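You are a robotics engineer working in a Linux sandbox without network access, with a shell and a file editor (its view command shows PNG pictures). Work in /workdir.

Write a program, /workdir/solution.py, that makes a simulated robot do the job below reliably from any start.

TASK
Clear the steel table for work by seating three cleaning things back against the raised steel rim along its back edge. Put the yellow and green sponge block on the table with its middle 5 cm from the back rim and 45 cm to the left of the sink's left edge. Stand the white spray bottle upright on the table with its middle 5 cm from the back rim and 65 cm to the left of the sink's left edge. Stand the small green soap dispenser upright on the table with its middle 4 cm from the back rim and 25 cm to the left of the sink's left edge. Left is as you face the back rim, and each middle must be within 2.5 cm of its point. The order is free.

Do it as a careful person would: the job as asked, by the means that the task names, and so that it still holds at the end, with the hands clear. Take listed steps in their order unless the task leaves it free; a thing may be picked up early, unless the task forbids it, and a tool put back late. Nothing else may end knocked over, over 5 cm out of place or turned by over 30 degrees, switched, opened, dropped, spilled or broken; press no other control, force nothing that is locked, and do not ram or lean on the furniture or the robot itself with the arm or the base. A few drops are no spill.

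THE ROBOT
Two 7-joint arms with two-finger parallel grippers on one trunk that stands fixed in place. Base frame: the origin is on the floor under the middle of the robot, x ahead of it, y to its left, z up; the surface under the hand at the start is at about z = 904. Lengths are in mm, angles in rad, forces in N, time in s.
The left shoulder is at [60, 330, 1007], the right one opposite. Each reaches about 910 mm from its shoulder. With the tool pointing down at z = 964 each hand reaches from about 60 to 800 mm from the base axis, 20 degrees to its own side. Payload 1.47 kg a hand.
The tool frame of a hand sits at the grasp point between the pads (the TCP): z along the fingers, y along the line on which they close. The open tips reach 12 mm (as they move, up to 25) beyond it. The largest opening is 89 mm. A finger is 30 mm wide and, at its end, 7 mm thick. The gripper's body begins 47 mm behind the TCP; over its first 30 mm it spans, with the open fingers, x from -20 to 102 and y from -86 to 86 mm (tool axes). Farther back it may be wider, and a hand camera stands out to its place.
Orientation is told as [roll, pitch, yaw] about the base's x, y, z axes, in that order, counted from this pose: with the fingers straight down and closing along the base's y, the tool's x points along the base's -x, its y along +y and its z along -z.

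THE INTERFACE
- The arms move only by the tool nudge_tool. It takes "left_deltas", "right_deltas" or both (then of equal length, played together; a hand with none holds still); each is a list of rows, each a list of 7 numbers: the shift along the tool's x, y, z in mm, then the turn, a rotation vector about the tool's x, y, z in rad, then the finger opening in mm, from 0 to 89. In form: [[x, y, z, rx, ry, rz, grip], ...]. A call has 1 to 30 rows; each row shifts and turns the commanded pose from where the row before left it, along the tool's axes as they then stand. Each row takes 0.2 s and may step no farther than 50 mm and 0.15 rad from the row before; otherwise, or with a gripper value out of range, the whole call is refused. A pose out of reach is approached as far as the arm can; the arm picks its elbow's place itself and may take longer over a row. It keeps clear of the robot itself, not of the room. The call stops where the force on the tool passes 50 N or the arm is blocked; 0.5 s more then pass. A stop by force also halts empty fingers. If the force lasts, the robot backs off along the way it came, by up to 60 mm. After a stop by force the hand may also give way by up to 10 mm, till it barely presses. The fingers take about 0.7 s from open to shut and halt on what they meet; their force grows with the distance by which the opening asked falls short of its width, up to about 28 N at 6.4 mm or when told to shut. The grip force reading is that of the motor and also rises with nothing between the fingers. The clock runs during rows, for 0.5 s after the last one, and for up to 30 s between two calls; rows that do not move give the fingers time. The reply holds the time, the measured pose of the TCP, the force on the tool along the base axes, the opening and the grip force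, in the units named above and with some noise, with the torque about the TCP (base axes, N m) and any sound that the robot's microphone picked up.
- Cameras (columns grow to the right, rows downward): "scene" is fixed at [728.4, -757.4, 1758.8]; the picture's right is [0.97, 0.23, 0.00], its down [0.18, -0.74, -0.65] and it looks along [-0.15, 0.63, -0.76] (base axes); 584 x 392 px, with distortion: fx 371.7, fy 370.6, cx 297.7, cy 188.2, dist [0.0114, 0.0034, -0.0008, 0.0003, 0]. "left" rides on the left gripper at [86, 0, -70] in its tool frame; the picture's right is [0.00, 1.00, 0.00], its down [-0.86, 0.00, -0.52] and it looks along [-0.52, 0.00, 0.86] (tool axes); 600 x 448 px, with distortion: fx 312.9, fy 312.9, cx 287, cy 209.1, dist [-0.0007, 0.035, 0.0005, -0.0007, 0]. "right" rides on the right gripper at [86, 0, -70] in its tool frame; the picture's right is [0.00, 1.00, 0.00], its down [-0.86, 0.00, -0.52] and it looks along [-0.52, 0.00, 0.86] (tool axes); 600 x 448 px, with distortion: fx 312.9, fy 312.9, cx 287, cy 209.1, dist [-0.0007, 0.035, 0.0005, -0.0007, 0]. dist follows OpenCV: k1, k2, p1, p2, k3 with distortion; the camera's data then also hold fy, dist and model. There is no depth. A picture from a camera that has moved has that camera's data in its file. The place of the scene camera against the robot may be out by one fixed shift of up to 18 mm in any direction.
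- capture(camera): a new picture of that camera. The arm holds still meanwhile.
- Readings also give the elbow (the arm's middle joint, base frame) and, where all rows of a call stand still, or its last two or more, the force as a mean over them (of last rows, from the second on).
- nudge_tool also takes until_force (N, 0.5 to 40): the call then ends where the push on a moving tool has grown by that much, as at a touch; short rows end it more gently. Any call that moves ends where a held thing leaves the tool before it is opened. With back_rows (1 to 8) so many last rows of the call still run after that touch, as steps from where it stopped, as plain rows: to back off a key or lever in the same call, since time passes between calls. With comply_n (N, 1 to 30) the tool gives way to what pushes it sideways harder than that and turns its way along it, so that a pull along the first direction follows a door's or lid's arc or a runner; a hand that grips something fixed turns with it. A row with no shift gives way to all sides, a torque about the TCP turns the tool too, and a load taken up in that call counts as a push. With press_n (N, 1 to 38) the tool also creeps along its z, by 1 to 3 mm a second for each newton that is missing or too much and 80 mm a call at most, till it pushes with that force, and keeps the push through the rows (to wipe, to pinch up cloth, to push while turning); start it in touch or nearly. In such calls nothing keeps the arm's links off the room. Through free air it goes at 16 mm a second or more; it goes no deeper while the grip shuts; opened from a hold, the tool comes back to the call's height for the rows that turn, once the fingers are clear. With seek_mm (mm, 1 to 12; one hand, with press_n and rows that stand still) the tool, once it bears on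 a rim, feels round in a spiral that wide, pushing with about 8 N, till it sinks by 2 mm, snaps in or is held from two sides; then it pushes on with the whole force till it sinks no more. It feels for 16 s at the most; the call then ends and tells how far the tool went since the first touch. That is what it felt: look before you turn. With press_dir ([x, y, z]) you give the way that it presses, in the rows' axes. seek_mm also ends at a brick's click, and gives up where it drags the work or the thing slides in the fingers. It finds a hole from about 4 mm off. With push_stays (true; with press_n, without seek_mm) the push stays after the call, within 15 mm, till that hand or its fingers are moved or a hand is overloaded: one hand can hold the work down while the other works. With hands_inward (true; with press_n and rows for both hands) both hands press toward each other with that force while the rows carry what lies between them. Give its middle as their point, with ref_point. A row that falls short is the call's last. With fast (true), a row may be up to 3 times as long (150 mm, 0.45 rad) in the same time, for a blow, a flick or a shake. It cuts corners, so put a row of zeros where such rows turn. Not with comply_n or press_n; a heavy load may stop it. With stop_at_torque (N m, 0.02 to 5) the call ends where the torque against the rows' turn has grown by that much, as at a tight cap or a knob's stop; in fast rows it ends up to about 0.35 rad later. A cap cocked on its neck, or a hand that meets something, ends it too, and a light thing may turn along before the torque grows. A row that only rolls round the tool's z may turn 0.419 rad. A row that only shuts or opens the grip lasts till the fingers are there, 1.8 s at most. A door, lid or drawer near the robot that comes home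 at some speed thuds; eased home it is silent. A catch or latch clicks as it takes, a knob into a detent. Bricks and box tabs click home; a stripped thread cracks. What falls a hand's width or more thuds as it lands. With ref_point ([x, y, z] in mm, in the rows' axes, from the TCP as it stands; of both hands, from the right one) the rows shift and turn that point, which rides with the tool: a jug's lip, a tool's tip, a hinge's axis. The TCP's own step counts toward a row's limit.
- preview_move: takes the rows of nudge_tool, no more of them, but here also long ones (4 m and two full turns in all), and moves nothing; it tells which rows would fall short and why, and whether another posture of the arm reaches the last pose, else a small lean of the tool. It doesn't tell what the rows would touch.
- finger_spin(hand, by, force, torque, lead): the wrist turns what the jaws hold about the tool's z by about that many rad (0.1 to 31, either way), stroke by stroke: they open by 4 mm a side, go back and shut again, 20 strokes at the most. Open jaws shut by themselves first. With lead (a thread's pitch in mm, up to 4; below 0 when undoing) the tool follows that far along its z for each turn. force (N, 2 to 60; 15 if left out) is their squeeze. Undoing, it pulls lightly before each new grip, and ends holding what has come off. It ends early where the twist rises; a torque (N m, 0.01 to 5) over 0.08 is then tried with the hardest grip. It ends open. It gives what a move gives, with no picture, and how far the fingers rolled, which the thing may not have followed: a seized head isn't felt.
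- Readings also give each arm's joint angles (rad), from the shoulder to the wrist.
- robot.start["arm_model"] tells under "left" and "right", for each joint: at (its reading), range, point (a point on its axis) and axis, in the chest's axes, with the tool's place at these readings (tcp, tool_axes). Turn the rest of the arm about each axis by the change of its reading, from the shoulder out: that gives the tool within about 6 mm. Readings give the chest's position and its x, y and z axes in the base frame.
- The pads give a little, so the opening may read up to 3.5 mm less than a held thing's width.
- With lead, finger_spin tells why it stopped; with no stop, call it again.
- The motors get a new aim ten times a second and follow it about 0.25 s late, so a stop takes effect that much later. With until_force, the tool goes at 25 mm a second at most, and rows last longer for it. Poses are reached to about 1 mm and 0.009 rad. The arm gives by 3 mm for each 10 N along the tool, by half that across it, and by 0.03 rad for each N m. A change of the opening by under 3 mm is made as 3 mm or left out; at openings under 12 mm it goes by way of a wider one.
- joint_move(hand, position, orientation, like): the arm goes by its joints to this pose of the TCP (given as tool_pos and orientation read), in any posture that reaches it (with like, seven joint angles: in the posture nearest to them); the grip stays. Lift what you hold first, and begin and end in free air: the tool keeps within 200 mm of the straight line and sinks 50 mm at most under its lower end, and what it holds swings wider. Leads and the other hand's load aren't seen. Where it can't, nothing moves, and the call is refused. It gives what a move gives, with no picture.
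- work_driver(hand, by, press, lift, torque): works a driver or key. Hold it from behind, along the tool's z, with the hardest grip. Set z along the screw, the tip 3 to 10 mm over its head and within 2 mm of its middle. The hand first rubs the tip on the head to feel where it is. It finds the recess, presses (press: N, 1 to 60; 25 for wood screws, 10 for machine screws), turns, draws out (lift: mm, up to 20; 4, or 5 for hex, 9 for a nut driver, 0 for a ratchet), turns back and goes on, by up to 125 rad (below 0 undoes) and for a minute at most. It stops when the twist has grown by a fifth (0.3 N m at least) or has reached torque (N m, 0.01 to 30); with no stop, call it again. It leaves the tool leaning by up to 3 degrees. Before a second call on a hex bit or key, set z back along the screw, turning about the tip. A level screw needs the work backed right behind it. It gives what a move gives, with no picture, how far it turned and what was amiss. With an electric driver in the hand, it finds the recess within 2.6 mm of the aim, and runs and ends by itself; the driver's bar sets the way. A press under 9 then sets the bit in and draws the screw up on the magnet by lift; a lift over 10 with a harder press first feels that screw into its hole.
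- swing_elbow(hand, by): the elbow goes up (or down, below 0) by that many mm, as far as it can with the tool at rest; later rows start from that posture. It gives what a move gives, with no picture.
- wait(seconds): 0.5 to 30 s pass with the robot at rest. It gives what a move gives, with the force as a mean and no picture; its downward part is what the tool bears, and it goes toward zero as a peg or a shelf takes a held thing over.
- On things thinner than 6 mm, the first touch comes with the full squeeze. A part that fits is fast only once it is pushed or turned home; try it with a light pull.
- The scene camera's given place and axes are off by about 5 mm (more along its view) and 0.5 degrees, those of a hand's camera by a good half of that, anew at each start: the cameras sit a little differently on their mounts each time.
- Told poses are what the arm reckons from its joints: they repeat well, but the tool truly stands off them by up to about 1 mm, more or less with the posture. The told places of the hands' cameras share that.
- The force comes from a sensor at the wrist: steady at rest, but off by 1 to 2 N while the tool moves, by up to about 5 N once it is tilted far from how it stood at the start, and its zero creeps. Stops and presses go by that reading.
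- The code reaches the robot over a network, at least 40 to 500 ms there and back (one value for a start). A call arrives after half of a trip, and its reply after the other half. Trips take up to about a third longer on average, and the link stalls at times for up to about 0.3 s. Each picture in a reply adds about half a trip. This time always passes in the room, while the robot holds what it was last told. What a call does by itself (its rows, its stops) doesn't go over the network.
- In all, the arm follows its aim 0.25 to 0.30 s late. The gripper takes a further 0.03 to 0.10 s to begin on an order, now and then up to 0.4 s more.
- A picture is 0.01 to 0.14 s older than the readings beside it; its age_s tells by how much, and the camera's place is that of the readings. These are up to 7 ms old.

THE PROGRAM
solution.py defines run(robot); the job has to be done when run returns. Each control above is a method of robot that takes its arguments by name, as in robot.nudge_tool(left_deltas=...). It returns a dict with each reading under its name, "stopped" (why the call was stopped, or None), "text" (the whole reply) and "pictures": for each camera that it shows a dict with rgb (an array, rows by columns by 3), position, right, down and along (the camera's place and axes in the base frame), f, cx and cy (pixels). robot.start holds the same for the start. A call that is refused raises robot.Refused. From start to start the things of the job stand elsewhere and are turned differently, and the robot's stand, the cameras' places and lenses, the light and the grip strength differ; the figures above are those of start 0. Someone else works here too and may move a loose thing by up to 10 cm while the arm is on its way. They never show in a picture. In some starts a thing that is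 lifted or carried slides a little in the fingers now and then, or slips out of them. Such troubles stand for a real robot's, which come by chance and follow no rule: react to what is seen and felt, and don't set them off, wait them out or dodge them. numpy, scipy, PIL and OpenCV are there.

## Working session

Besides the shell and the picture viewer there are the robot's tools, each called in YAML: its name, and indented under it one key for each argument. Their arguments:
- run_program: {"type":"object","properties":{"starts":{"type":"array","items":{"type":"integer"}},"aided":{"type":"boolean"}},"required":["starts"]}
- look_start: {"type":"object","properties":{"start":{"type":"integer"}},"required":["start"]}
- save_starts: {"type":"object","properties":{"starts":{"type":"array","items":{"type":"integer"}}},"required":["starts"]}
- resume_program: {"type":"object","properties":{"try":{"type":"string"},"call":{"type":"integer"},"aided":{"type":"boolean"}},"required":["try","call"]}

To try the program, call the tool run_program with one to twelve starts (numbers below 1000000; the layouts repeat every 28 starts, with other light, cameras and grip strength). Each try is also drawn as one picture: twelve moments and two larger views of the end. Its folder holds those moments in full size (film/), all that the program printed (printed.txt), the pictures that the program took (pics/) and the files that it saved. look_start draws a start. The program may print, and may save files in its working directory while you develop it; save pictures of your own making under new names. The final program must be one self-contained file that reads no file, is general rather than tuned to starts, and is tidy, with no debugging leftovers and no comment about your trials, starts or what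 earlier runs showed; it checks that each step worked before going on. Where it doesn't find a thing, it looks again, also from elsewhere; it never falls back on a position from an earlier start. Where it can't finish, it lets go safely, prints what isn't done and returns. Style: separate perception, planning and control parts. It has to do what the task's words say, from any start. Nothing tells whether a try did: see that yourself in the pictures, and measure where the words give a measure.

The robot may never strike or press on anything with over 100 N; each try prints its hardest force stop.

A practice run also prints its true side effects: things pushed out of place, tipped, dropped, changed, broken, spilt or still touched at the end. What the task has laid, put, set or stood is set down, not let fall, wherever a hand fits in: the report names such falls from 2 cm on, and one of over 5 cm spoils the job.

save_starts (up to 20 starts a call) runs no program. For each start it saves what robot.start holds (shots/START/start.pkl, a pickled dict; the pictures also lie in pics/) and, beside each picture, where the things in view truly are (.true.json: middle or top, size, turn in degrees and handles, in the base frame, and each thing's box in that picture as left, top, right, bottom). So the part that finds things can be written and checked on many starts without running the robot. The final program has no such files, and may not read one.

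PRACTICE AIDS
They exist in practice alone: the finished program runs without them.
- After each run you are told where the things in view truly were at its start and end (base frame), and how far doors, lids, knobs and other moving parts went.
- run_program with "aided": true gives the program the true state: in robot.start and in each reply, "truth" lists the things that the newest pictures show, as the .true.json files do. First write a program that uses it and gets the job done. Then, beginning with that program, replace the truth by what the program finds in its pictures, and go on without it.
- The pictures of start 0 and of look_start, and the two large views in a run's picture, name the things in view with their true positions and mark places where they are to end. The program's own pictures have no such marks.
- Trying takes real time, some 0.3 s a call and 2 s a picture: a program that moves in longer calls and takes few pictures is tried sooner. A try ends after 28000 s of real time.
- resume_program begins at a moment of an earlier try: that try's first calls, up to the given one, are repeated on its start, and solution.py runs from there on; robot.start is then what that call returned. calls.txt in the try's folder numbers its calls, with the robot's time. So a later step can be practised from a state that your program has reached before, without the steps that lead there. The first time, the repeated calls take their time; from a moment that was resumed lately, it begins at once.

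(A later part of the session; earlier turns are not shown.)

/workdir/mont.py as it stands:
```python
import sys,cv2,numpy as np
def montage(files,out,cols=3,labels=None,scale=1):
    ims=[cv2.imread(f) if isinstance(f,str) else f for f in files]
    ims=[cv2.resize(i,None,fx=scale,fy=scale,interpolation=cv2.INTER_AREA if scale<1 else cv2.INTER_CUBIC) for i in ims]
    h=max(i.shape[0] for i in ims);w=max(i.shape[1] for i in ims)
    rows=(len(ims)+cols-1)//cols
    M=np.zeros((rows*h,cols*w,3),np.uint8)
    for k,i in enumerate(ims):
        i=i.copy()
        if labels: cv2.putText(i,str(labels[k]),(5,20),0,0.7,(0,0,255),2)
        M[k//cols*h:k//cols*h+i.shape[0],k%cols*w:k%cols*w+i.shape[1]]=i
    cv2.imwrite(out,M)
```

View /workdir/v/scene0.png

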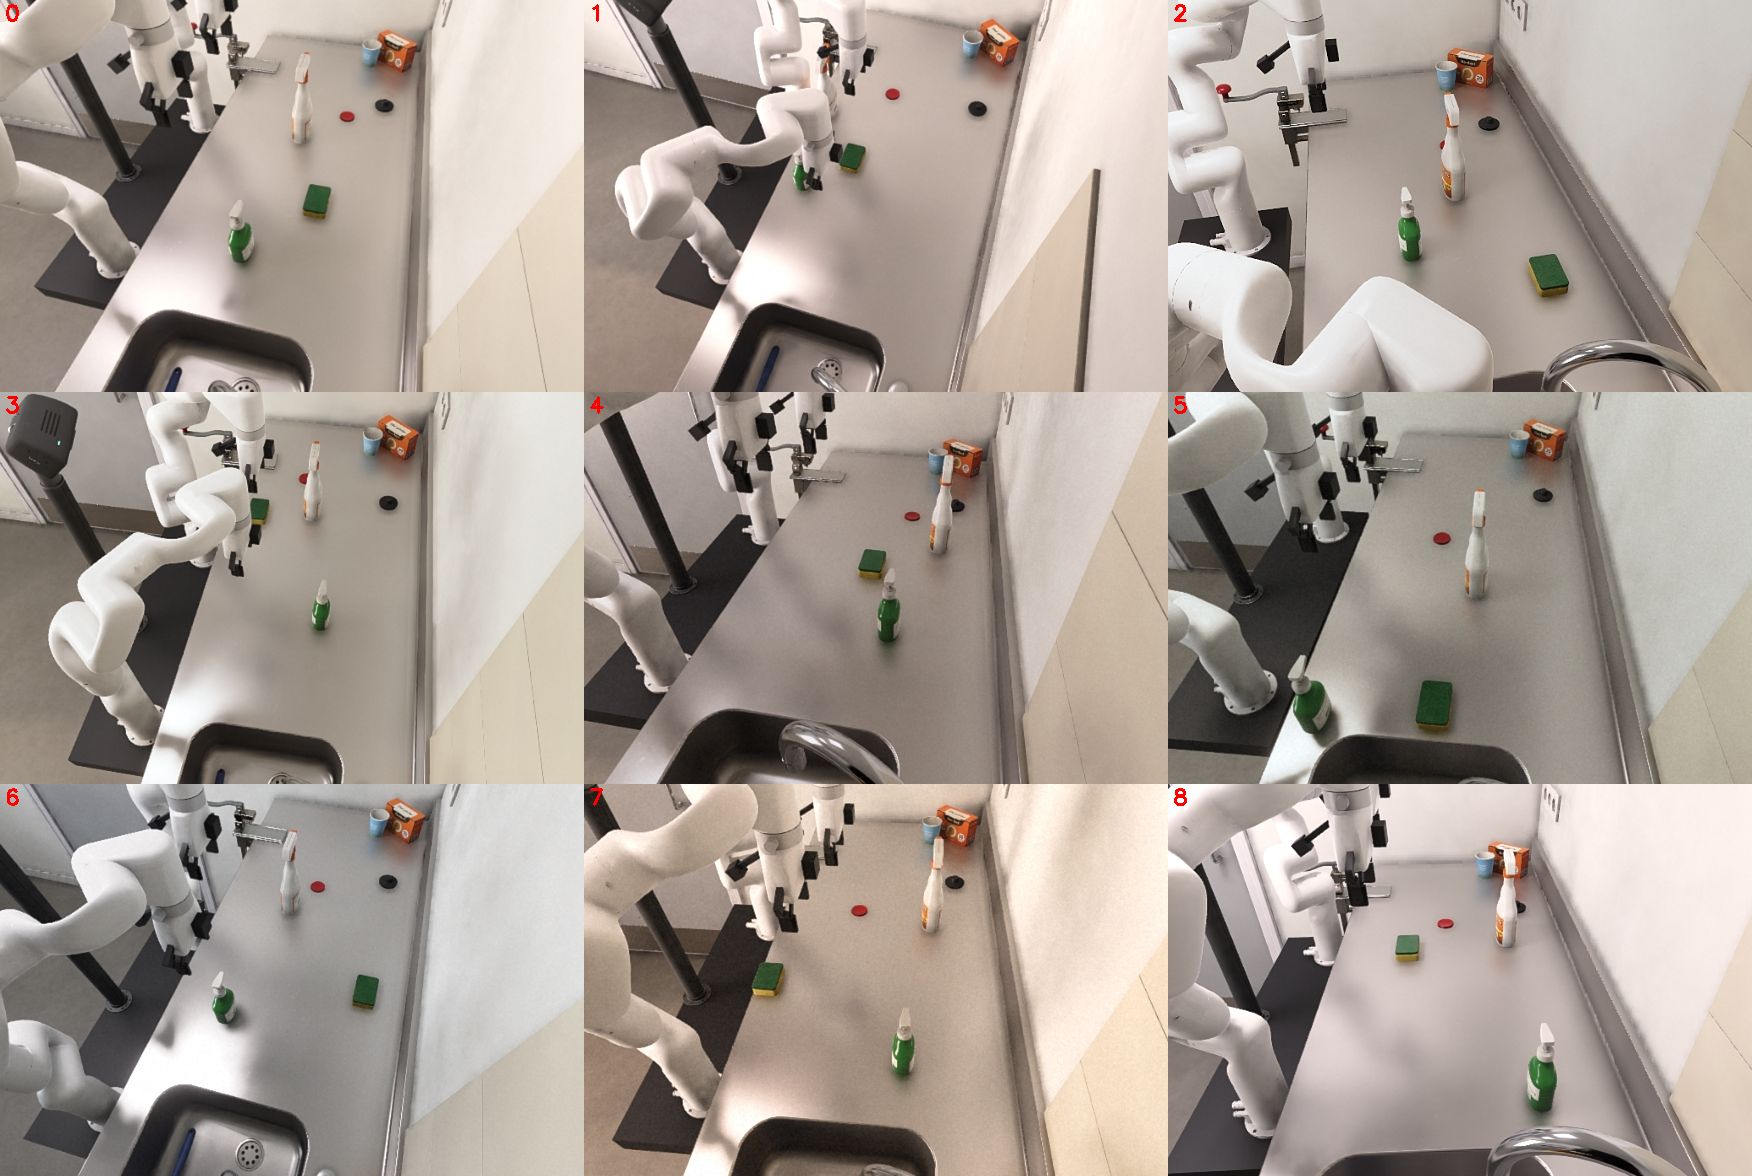

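View /workdir/v/scene1.png

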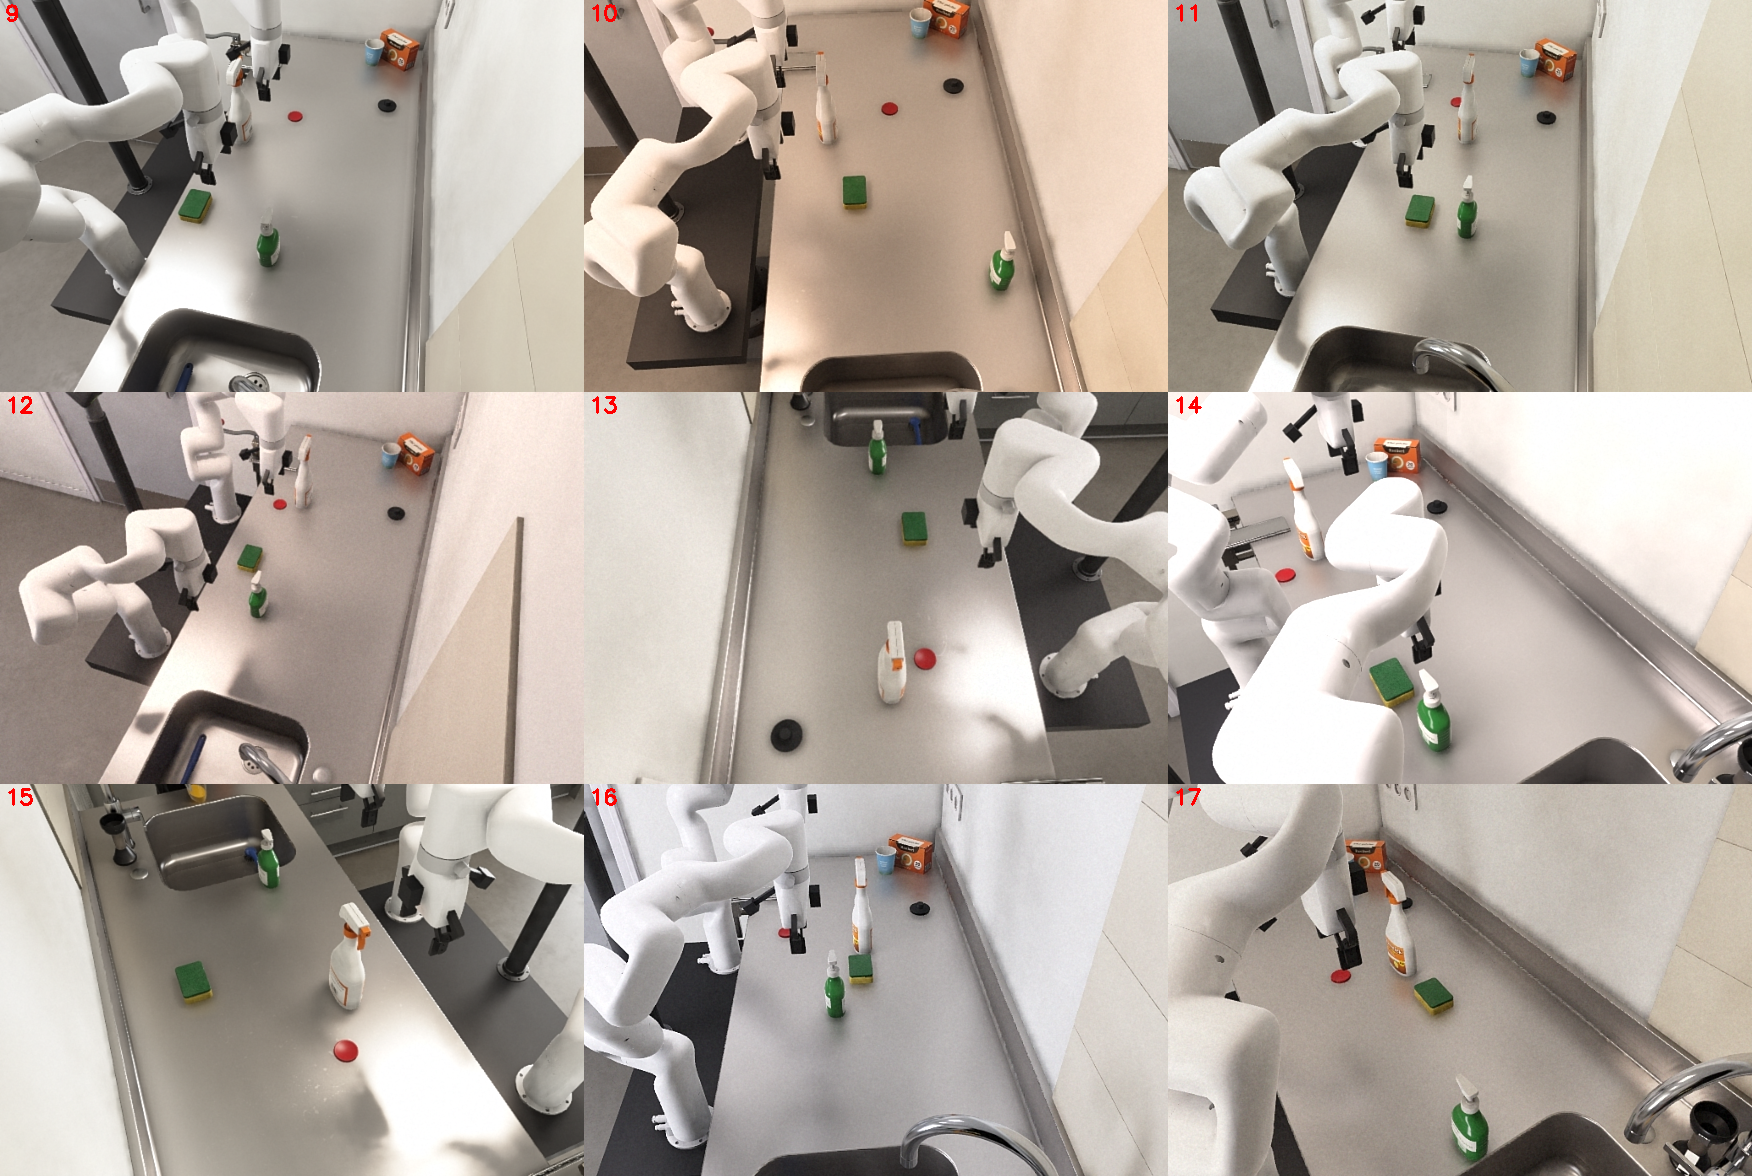

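View /workdir/v/scene2.png

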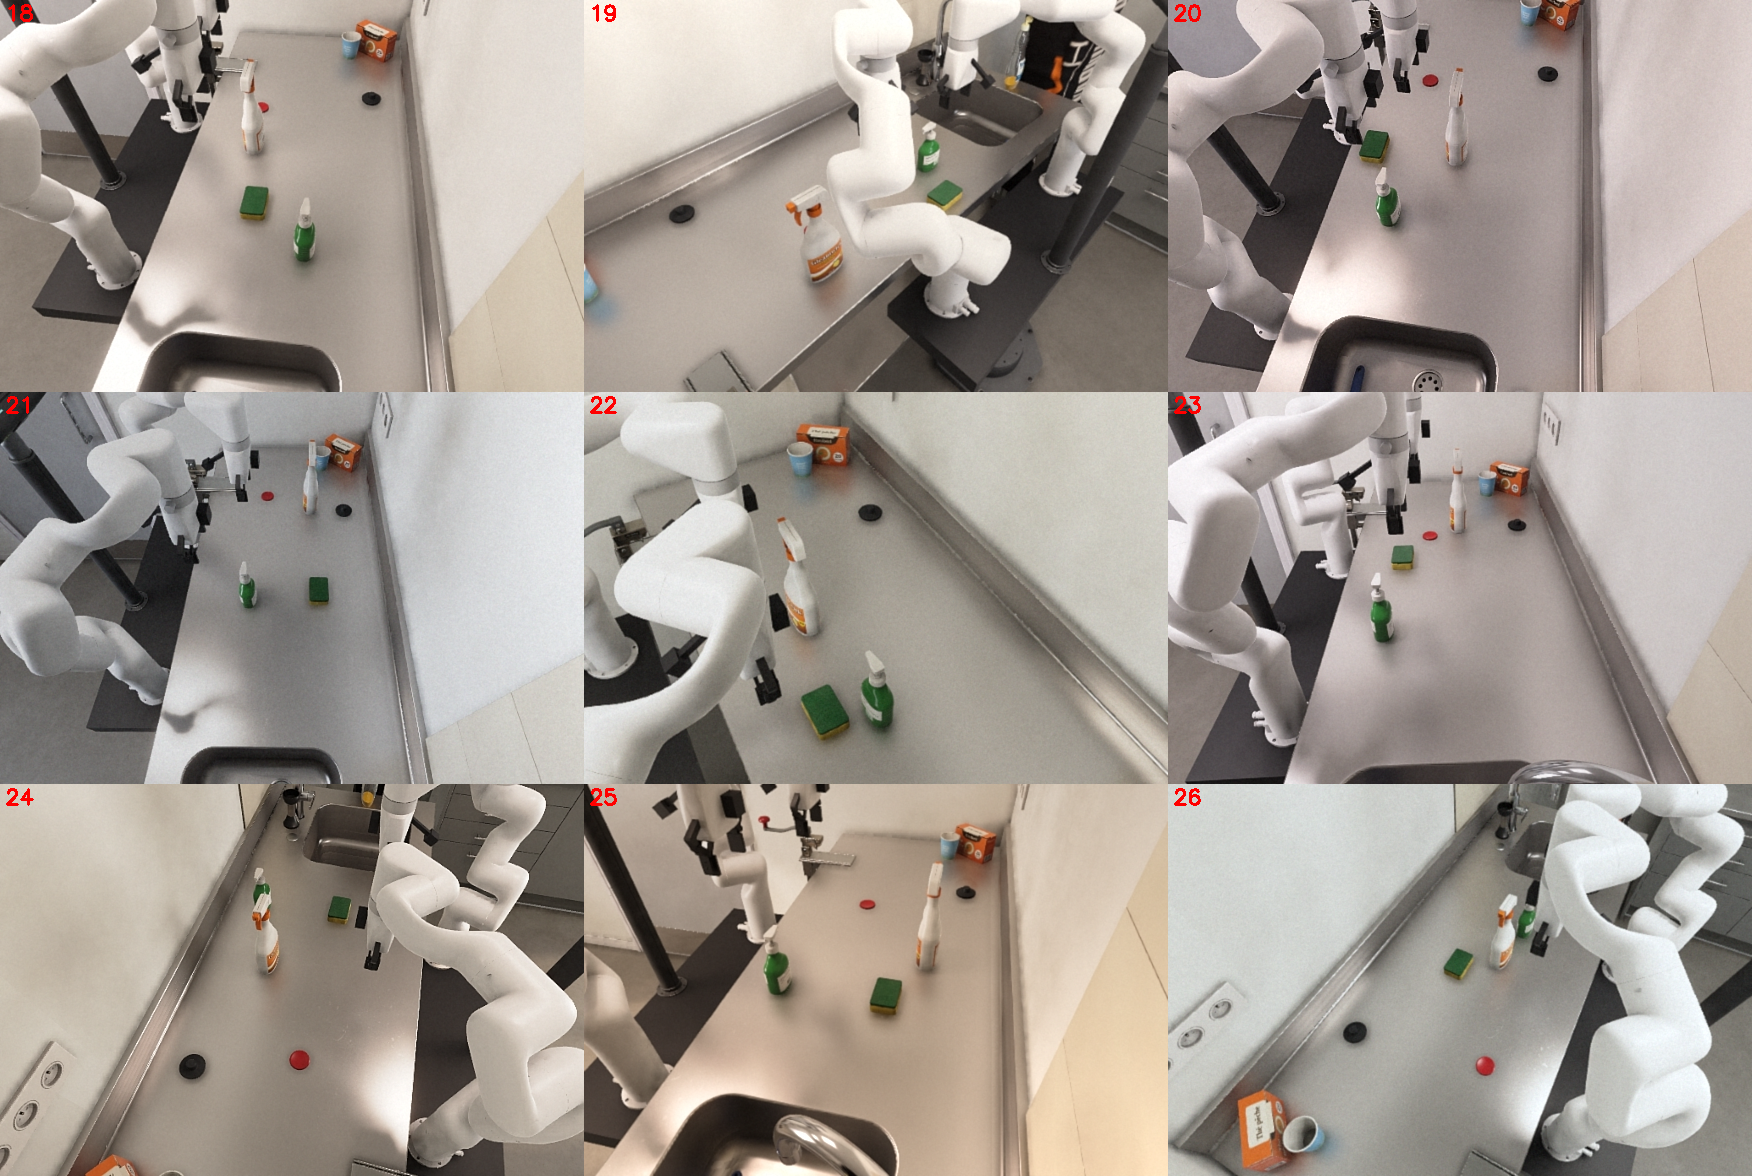

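```bash
cd /workdir; python3 -c "
from mont import *
r=[1,2,5,7,10,14]
montage([f'shots/{s}/pics/000_{c}.png' for s in r for c in ('right','left')],f'v/hand0.png',4,[s for s in r for c in (0,1)],0.8)
"
```

```text
(no output)
```

View /workdir/v/hand0.png

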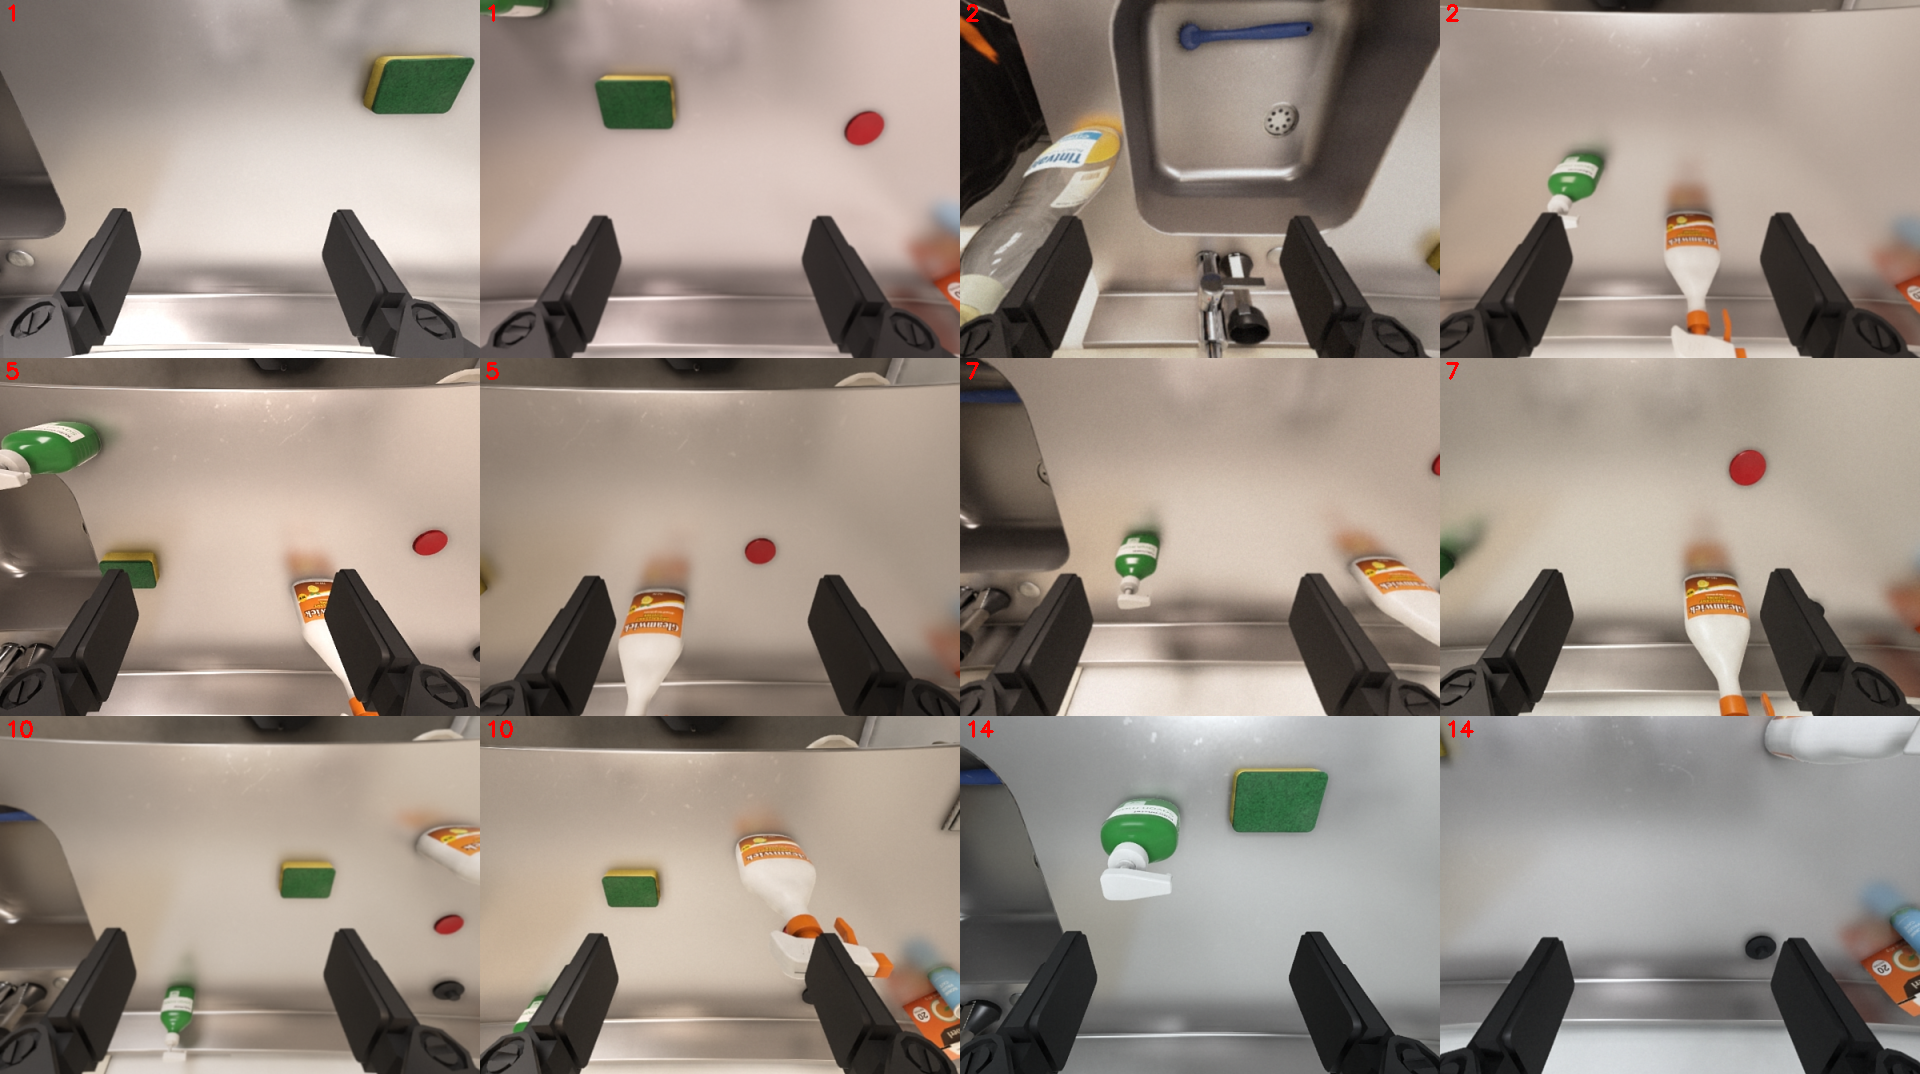

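look_start:
  start: 2

```text
clock: 0.0
left_tool_pos: [340.2, 195.2, 1250.3]
left_orientation: [-0.002, 0.0, 0.004]
left_force: [0.0, 0.0, 0.0]
left_moment: [0.0, 0.0, 0.0]
left_opening: 88.7
left_finger_force: 0.1
left_joint angles: [1.316, -0.463, -0.522, 1.55, -0.244, 1.986, -2.398]
left_elbow: [63.0, 424.0, 1289.9]
right_tool_pos: [471.8, -640.6, 1177.8]
right_orientation: [0.002, 0.002, 0.0]
right_force: [0.0, 0.0, 0.0]
right_moment: [0.0, 0.0, 0.0]
right_opening: 88.7
right_finger_force: 0.0
right_joint angles: [-0.473, 0.246, -0.223, 1.124, 0.056, 1.78, 2.461]
right_elbow: [162.0, -395.9, 1278.9]
chest position: [0.0, 0.0, 1007.0]
chest axes: [[1.0, -0.0002, 0.0], [0.0002, 1.0, 0.0], [0.0, 0.0, 1.0]]
pictures: runs/003_start2/pics/000_scene.png, runs/003_start2/pics/000_right.png, runs/003_start2/pics/000_left.png
```

look_start:
  start: 19

```text
clock: 0.0
left_tool_pos: [321.5, 332.5, 1202.3]
left_orientation: [-0.003, 0.002, 0.002]
left_force: [0.0, 0.0, 0.0]
left_moment: [0.0, 0.0, 0.0]
left_opening: 88.8
left_finger_force: 0.1
left_joint angles: [1.351, -0.906, -0.555, 1.833, -0.49, 2.077, -2.409]
left_elbow: [43.0, 533.9, 1223.1]
right_tool_pos: [319.0, 28.6, 1149.9]
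right_orientation: [0.0, -0.002, 0.004]
right_force: [0.0, 0.0, 0.0]
right_moment: [0.0, 0.0, 0.0]
right_opening: 88.8
right_finger_force: 0.2
right_joint angles: [0.852, -0.086, 0.087, 1.609, 0.007, 1.616, -2.206]
right_elbow: [74.0, -307.1, 1302.9]
chest position: [0.1, -0.1, 1007.0]
chest axes: [[1.0, 0.0, 0.0], [0.0, 1.0, 0.0], [0.0, 0.0, 1.0]]
pictures: runs/004_start19/pics/000_scene.png, runs/004_start19/pics/000_right.png, runs/004_start19/pics/000_left.png
```

```bash
cd /workdir; python3 -c "
from mont import *
montage([f'runs/{r}/pics/000_{c}.png' for r in ('003_start2','004_start19') for c in ('scene','right','left')],f'v/a.png',3)
"
```

```text
(no output)
```

View /workdir/v/a.png

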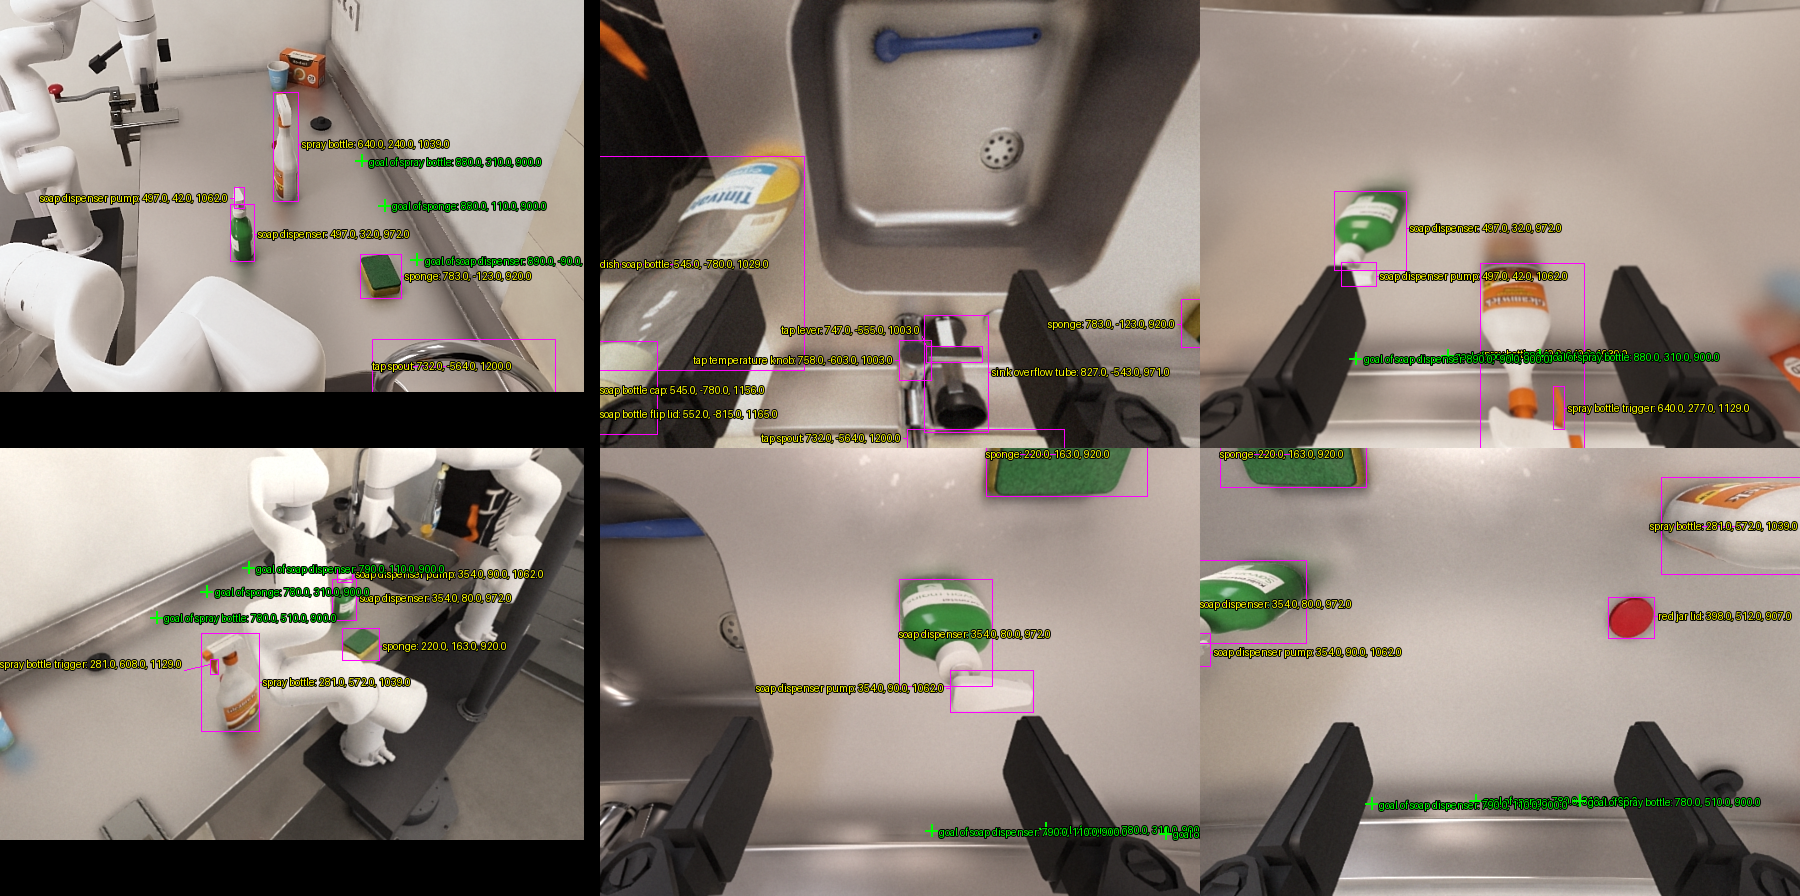

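```bash
cd /workdir; mkdir -p dev; cat > dev/base.py <<'E'
import numpy as np, cv2, pickle, time
from scipy.spatial.transform import Rotation as Rot
R0=np.diag([-1.,1,-1])
def pose(r,h): return np.array(r[h+'_tool_pos'],float), Rot.from_euler('xyz',r[h+'_orientation']).as_matrix()@R0
def rpy(R): return Rot.from_matrix(R@R0).as_euler('xyz').tolist()
def toolR(az,tilt,flip=False):
    z=np.array([np.sin(tilt)*np.cos(az),np.sin(tilt)*np.sin(az),-np.cos(tilt)])
    x=np.array([np.cos(tilt)*np.cos(az),np.cos(tilt)*np.sin(az),np.sin(tilt)])
    if flip: x=-x
    return np.column_stack([x,np.cross(z,x),z])
def rows(p,R,p2,R2,g,step=40,astep=0.14):
    rv=Rot.from_matrix(R.T@R2).as_rotvec()
    n=int(max(1,np.ceil(np.linalg.norm(p2-p)/step),np.ceil(np.linalg.norm(rv)/astep)))
    out=[];Rc=R
    for i in range(n):
        out.append([*(Rc.T@(p2-p)/n),*(rv/n),g]); Rc=Rc@Rot.from_rotvec(rv/n).as_matrix()
    return [[float(v) for v in r] for r in out]
class Bot:
    def __init__(s,robot): s.r=robot; s.last=robot.start; s.shots=[]; s.g={'left':89,'right':89}
    def go(s,h,p2,R2=None,g=None,step=40,**k):
        p,R=pose(s.last,h)
        if g is not None: s.g[h]=g
        rs=rows(p,R,np.array(p2,float),R if R2 is None else R2,s.g[h],step)
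        for i in range(0,len(rs),30):
            s.last=s.r.nudge_tool(**{h+'_deltas':rs[i:i+30]},**k)
            if s.last['stopped']: print('STOP',s.last['stopped']); break
        p,R=pose(s.last,h)
        print(h,'->',np.round(p2),'err',np.round(p-p2,1),'rot',None if R2 is None else round(Rot.from_matrix(R.T@R2).magnitude(),3),s.last[h+'_joint angles'],s.last[h+'_elbow'],'F',s.last[h+'_force'],s.last[h+'_opening'],'t',s.last['clock'])
        return s.last
    def jm(s,h,p,R,like=None):
        k={} if like is None else {'like':[float(v) for v in like]}
        try: s.last=s.r.joint_move(hand=h,position=[float(v) for v in p],orientation=rpy(R),**k)
        except s.r.Refused as e: print('REFUSED',e); return None
        print('jm',h,np.round(p),s.last[h+'_tool_pos'],s.last[h+'_joint angles'],s.last[h+'_elbow'],s.last['stopped'],'t',s.last['clock'])
        return s.last
    def shot(s,c):
        r=s.r.capture(camera=c); s.shots.append((c,r)); return r
    def save(s): pickle.dump(s.shots,open('shots.pkl','wb'))
E
cat > dev/e1.py <<'E'
def run(robot):
    b=Bot(robot)
    import os; print(os.getcwd())
    print(robot.start['truth'])
    r=b.go('right',[330,-300,1300])
    print(r['text']); print(r.keys(), r['pictures'].keys())
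    r=robot.preview_move(right_deltas=[[-500,0,200,0,0,0,89]]); print(r)
    r=robot.preview_move(right_deltas=[[-100,0,20,0,0,0,89],[0,0,0,0,0,2,89]]); print(r)
    r=b.shot('right'); print(r['text'],r.keys())
    b.go('left',[300,450,1300])
    b.jm('right',[330,-300,1300],toolR(0,0))
    b.shot('right')
    b.go('right',[400,-300,1280],toolR(0,0.8))
    b.shot('right')
    b.go('right',[550,-300,1200],toolR(0,1.2))
    b.shot('right')
    b.go('right',[700,-300,1150],toolR(0,1.2))
    b.shot('right')
    b.go('right',[780,-300,1000],toolR(0,1.2))
    b.shot('right')
    b.shot('scene')
    b.go('right',[700,-300,1200],toolR(0,1.2))
    b.go('right',[550,-400,1250],toolR(-0.5,0.6))
    b.shot('right')
    b.go('right',[550,-490,1150],toolR(0,0.54))
    b.shot('right')
    b.save()
E
cat dev/base.py dev/e1.py > solution.py
```

```text
(no output)
```

run_program:
  starts: [0]
  aided: true

```text
start 0: the program ran to its end; ended at 23 s after 21 calls; force stops 0; side effects: none; picture: runs/005_start0/film.png
truly, at the start (base frame, mm): sponge middle [615.0, -109.0, 920.0]; steel table top top [540.0, -20.0, 904.0], turned -90.0 degrees; spray bottle middle [506.0, 177.0, 1039.0], turned -90.0 degrees; soap dispenser middle [461.0, -301.0, 972.0], turned -90.0 degrees; soap dispenser pump middle [461.0, -291.0, 1062.0], slid to -0.0 (shut 0.0, open 13.0)
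truly, at the end (base frame, mm): sponge middle [615.0, -109.0, 920.0]; steel table top top [540.0, -20.0, 904.0], turned -90.0 degrees; spray bottle middle [506.0, 177.0, 1039.0], turned -90.0 degrees; soap dispenser middle [461.0, -301.0, 972.0], turned -90.0 degrees; soap dispenser pump middle [461.0, -291.0, 1062.0], slid to -0.0 (shut 0.0, open 13.0); tap spout middle [682.0, -714.0, 1200.0], turned to 0.0 degrees (shut 0.0, open 140.0); tap lever middle [697.0, -705.0, 1003.0], turned to 0.0 degrees (shut 0.0, open 42.0); steel drain cover middle [752.0, -608.0, 907.0], turned -90.0 degrees; tap temperature knob middle [708.0, -753.0, 1003.0], turned to -0.0 degrees (shut 0.0, open 90.0); sink overflow tube middle [777.0, -693.0, 971.0], turned -76.0 degrees; can opener crank middle [53.0, 543.0, 1017.0], turned to 0.0 degrees (shut 0.0, open 360.0); can opener head middle [145.0, 543.0, 917.0], slid to -0.0 (shut 0.0, open 100.0)
truly, parts that move: soap dispenser pump slides from 0 (shut) to 13 (open) mm: -0 at the start, -0 to 10.7 on the way, -0 at the end; can opener crank turns from 0 (shut) to 360 (open) degrees: 0 at the start, 0 to 0 on the way, 0 at the end; can opener head slides from 0 (shut) to 100 (open) mm: -0 at the start, -0 to -0 on the way, -0 at the end; tap spout turns from 0 (shut) to 140 (open) degrees: 0 at the start, 0 to 0 on the way, 0 at the end; tap lever turns from 0 (shut) to 42 (open) degrees: 0 at the start, 0 to 0 on the way, 0 at the end; tap temperature knob turns from 0 (shut) to 90 (open) degrees: -0 at the start, -0 to -0 on the way, -0 at the end
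pped': None, 'text': 'every row is in reach', 'every row is in reach': '', 'truth': [{'name': 'sponge', 'centre': [615.0, -109.0, 920.0], 'corners': [[645.0, -154.0, 907.0], [645.0, -64.0, 907.0], [585.0, -64.0, 907.0], [585.0, -154.0, 933.0]], 'top_z': 936.0}, {'name': 'steel table top', 'top': [540.0, -20.0, 904.0], 'size': [880.0, 620.0], 'yaw': -90.0}, {'name': 'spray bottle', 'centre': [506.0, 177.0, 1039.0], 'size': [111.0, 58.0, 270.0], 'yaw': -90.0, 'tilt': 0, 'foot_top_z': [904.0, 1174.0]}, {'name': 'soap dispenser', 'centre': [461.0, -301.0, 972.0], 'size': [78.0, 50.0, 137.0], 'yaw': -90.0, 'tilt': 0, 'foot_top_z': [904.0, 1041.0]}, {'name': 'soap dispenser pump', 'centre': [461.0, -291.0, 1062.0], 'handles': [[461.0, -301.0, 1069.0]], 'moves': 'slides', 'axis': [0.0, 0.0, -1.0], 'now': -0.0, 'shut_open': [0.0, 13.0]}], 'pictures': {}}
taken dict_keys(['stopped', 'text', 'taken', 'truth', 'pictures'])
left -> [ 300  450 1300] err [0.  1.  0.2] rot None [0.972, -0.621, -0.613, 1.333, -0.452, 2.283, -2.998] [8.1, 459.3, 1270.0] F [0.1, -0.2, 0.1] 88.8 t 4.8
jm right [ 330 -300 1300] [329.9, -299.0, 1299.6] [-0.003, -0.365, 0.07, 1.377, 0.03, 2.126, 0.075] [5.0, -326.0, 1299.1] None t 8.8
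right -> [ 400 -300 1280] err [ 0.6 -0.2 -0.2] rot 0.006 [0.0, -0.897, 0.066, 2.19, 0.009, 1.054, 0.061] [-135.9, -326.8, 1231.1] F [0.3, -0.2, -0.3] 88.8 t 10.8
right -> [ 550 -300 1200] err [-0.6 -1.6  0.8] rot 0.003 [-0.086, -0.572, 0.131, 2.539, -0.028, -0.03, 0.106] [-53.9, -313.0, 1282.1] F [0.1, -0.5, -0.3] 88.8 t 13.3
right -> [ 700 -300 1150] err [ 0.5 -1.  -0.1] rot 0.004 [-1.763, -0.075, 1.803, 2.157, 0.056, -0.232, 0.026] [117.0, -306.1, 1298.0] F [0.4, -0.3, -0.4] 88.8 t 15.5
STOP stopped in row 5 (right hand): the arm was blocked (hand on something outside); the commanded pose is now the measured one
right -> [ 780 -300 1000] err [-35.5   1.6  87.5] rot 0.02 [-2.512, -0.312, 2.438, 2.056, -0.291, -0.407, 0.443] [183.9, -282.0, 1274.0] F [0.6, -0.2, -0.2] 88.8 t 17.2
right -> [ 700 -300 1200] err [-0.3  0.2 -3.5] rot 0.007 [-0.956, -0.065, 0.976, 2.072, -0.082, -0.089, 0.141] [102.0, -314.1, 1300.9] F [0.2, -0.1, -0.3] 88.8 t 19.2
right -> [ 550 -400 1250] err [-1.5  1.5 -0.4] rot 0.01 [-0.951, -0.412, 0.682, 1.765, 0.108, 1.11, 0.253] [40.9, -246.1, 1292.1] F [0.4, -0.3, -1.2] 88.8 t 21.0
right -> [ 550 -490 1150] err [ 0.2 -0.5  0.4] rot 0.008 [-0.771, -0.255, 0.333, 1.957, 0.361, 0.96, -0.567] [53.0, -300.1, 1303.0] F [0.5, -0.3, -0.1] 88.8 t 22.7
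```

```bash
cd /workdir; ls runs/005_start0 runs/005_start0/pics; cut -c1-700 runs/005_start0/printed.txt | head -40; cat runs/005_start0/calls.txt | cut -c1-200; python3 -c "
from mont import *
import glob
f=sorted(glob.glob('runs/005_start0/pics/*.png'));print(f)
"
```

```text
runs/005_start0:
calls.txt
film
film.png
pics
printed.txt
shots.pkl
solution.py

runs/005_start0/pics:
000_left.json
000_left.png
000_right.json
000_right.png
000_scene.json
000_scene.png
004_right.json
004_right.png
008_right.json
008_right.png
010_right.json
010_right.png
012_right.json
012_right.png
015_right.json
015_right.png
017_right.json
017_right.png
018_scene.json
018_scene.png
021_right.json
021_right.png
024_right.json
024_right.png
/workdir/runs/005_start0
[{'name': 'sponge', 'centre': [615.0, -109.0, 920.0], 'corners': [[645.0, -154.0, 907.0], [645.0, -64.0, 907.0], [585.0, -64.0, 907.0], [585.0, -154.0, 933.0]], 'top_z': 936.0}, {'name': 'steel table top', 'top': [540.0, -20.0, 904.0], 'size': [880.0, 620.0], 'yaw': -90.0}, {'name': 'spray bottle', 'centre': [506.0, 177.0, 1039.0], 'size': [111.0, 58.0, 270.0], 'yaw': -90.0, 'tilt': 0, 'foot_top_z': [904.0, 1174.0]}, {'name': 'soap dispenser', 'centre': [461.0, -301.0, 972.0], 'size': [78.0, 50.0, 137.0], 'yaw': -90.0, 'tilt': 0, 'foot_top_z': [904.0, 1041.0]}, {'name': 'soap dispenser pump', 'centre': [461.0, -291.0, 1062.0], 'handles': [[461.0, -301.0, 1069.0]], 'moves': 'slides', 'axis': 
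right -> [ 330 -300 1300] err [0.2 1.4 0. ] rot None [1.274, -0.517, -0.569, 1.351, -0.339, 2.208, -2.583] [56.0, -440.0, 1284.0] F [-0.1, -0.2, 0.1] 88.8 t 2.0
clock: 2.0
left_tool_pos: [308.7, 85.4, 1260.5]
left_orientation: [0.0, 0.0, 0.0]
left_force: [0.1, 0.0, -0.1]
left_moment: [0.0, 0.02, 0.0]
left_opening: 88.8
left_finger_force: 0.2
left_joint angles: [0.691, -0.225, 0.065, 1.401, 0.016, 1.963, -2.381]
left_elbow: [47.0, 335.9, 1304.1]
right_tool_pos: [330.2, -298.6, 1300.0]
right_orientation: [0.0, -0.002, 0.001]
right_force: [-0.1, -0.2, 0.1]
right_moment: [0.03, -0.02, 0.0]
right_opening: 88.8
right_finger_force: 0.1
right_joint angles: [1.274, -0.517, -0.569, 1.351, -0.339, 2.208, -2.583]
right_elbow: [56.0, -440.0, 1284.0]
right joints allow a turn about the tool's z of: [6.283, -1.222]
chest position: [-0.1, 0.0, 1006.9]
chest axes: [[1.0, 0.0, 0.0], [0.0, 1.0, 0.0], [0.0, 0.0, 1.0]]
dict_keys(['stopped', 'text', 'clock', 'left_tool_pos', 'left_orientation', 'left_force', 'left_moment', 'left_opening', 'left_finger_force', 'left_joint angles', 'left_elbow', 'right_tool_pos', 'right_orientation', 'right_force', 'right_moment', 'right_opening', 'right_finger_force', 'right_joint angles', 'right_elbow', "right joints allow a turn about the tool's z of", 'chest position', 'chest axes', 'truth', 'pictures']) dict_keys([])
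{'stopped': None, 'text': 'right hand would fall short: row 1 (row 1: the arm is stretched; short by 217.0 mm and 0.0 rad; no clear posture reaches the last pose from here)', 'right hand would fall short': 'row 1 (row 1: the arm is stretched; short by 217.0 mm and 0.0 rad; no clear posture reaches the last pose from here)', 'truth': [{'name': 'sponge', 'centre': [615.0, -109.0, 920.0], 'corners': [[645.0, -154.0, 907.0], [645.0, -64.0, 907.0], [585.0, -64.0, 907.0], [585.0, -154.0, 933.0]], 'top_z': 936.0}, {'name': 'steel table top', 'top': [540.0, -20.0, 904.0], 'size': [880.0, 620.0], 'yaw': -90.0}, {'name': 'spray bottle', 'centre': [506.0, 177.0, 1039.0], 'size': [111.0, 58.0, 270.0], '
{'stopped': None, 'text': 'every row is in reach', 'every row is in reach': '', 'truth': [{'name': 'sponge', 'centre': [615.0, -109.0, 920.0], 'corners': [[645.0, -154.0, 907.0], [645.0, -64.0, 907.0], [585.0, -64.0, 907.0], [585.0, -154.0, 933.0]], 'top_z': 936.0}, {'name': 'steel table top', 'top': [540.0, -20.0, 904.0], 'size': [880.0, 620.0], 'yaw': -90.0}, {'name': 'spray bottle', 'centre': [506.0, 177.0, 1039.0], 'size': [111.0, 58.0, 270.0], 'yaw': -90.0, 'tilt': 0, 'foot_top_z': [904.0, 1174.0]}, {'name': 'soap dispenser', 'centre': [461.0, -301.0, 972.0], 'size': [78.0, 50.0, 137.0], 'yaw': -90.0, 'tilt': 0, 'foot_top_z': [904.0, 1041.0]}, {'name': 'soap dispenser pump', 'centre': [
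taken dict_keys(['stopped', 'text', 'taken', 'truth', 'pictures'])
left -> [ 300  450 1300] err [0.  1.  0.2] rot None [0.972, -0.621, -0.613, 1.333, -0.452, 2.283, -2.998] [8.1, 459.3, 1270.0] F [0.1, -0.2, 0.1] 88.8 t 4.8
jm right [ 330 -300 1300] [329.9, -299.0, 1299.6] [-0.003, -0.365, 0.07, 1.377, 0.03, 2.126, 0.075] [5.0, -326.0, 1299.1] None t 8.8
right -> [ 400 -300 1280] err [ 0.6 -0.2 -0.2] rot 0.006 [0.0, -0.897, 0.066, 2.19, 0.009, 1.054, 0.061] [-135.9, -326.8, 1231.1] F [0.3, -0.2, -0.3] 88.8 t 10.8
right -> [ 550 -300 1200] err [-0.6 -1.6  0.8] rot 0.003 [-0.086, -0.572, 0.131, 2.539, -0.028, -0.03, 0.106] [-53.9, -313.0, 1282.1] F [0.1, -0.5, -0.3] 88.8 t 13.3
right -> [ 700 -300 1150] err [ 0.5 -1.  -0.1] rot 0.004 [-1.763, -0.075, 1.803, 2.157, 0.056, -0.232, 0.026] [117.0, -306.1, 1298.0] F [0.4, -0.3, -0.4] 88.8 t 15.5
STOP stopped in row 5 (right hand): the arm was blocked (hand on something outside); the commanded pose is now the measured one
right -> [ 780 -300 1000] err [-35.5   1.6  87.5] rot 0.02 [-2.512, -0.312, 2.438, 2.056, -0.291, -0.407, 0.443] [183.9, -282.0, 1274.0] F [0.6, -0.2, -0.2] 88.8 t 17.2
right -> [ 700 -300 1200] err [-0.3  0.2 -3.5] rot 0.007 [-0.956, -0.065, 0.976, 2.072, -0.082, -0.089, 0.141] [102.0, -314.1, 1300.9] F [0.2, -0.1, -0.3] 88.8 t 19.2
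right -> [ 550 -400 1250] err [-1.5  1.5 -0.4] rot 0.01 [-0.951, -0.412, 0.682, 1.765, 0.108, 1.11, 0.253] [40.9, -246.1, 1292.1] F [0.4, -0.3, -1.2] 88.8 t 21.0
right -> [ 550 -490 1150] err [ 0.2 -0.5  0.4] rot 0.008 [-0.771, -0.255, 0.333, 1.957, 0.361, 0.96, -0.567] [53.0, -300.1, 1303.0] F [0.5, -0.3, -0.1] 88.8 t 22.7
1 2.0 s nudge_tool
2 2.1 s preview_move
3 2.1 s preview_move
4 2.2 s capture
5 4.8 s nudge_tool
6 8.8 s joint_move
7 8.8 s capture
8 10.8 s nudge_tool
9 10.9 s capture
10 13.3 s nudge_tool
11 13.4 s capture
12 15.5 s nudge_tool
13 15.6 s capture
14 17.2 s nudge_tool
15 17.2 s capture
16 17.4 s capture
17 19.2 s nudge_tool
18 21.0 s nudge_tool
19 21.1 s capture
20 22.7 s nudge_tool
21 22.8 s capture
['runs/005_start0/pics/000_left.png', 'runs/005_start0/pics/000_right.png', 'runs/005_start0/pics/000_scene.png', 'runs/005_start0/pics/004_right.png', 'runs/005_start0/pics/008_right.png', 'runs/005_start0/pics/010_right.png', 'runs/005_start0/pics/012_right.png', 'runs/005_start0/pics/015_right.png', 'runs/005_start0/pics/017_right.png', 'runs/005_start0/pics/018_scene.png', 'runs/005_start0/pics/021_right.png', 'runs/005_start0/pics/024_right.png']
```

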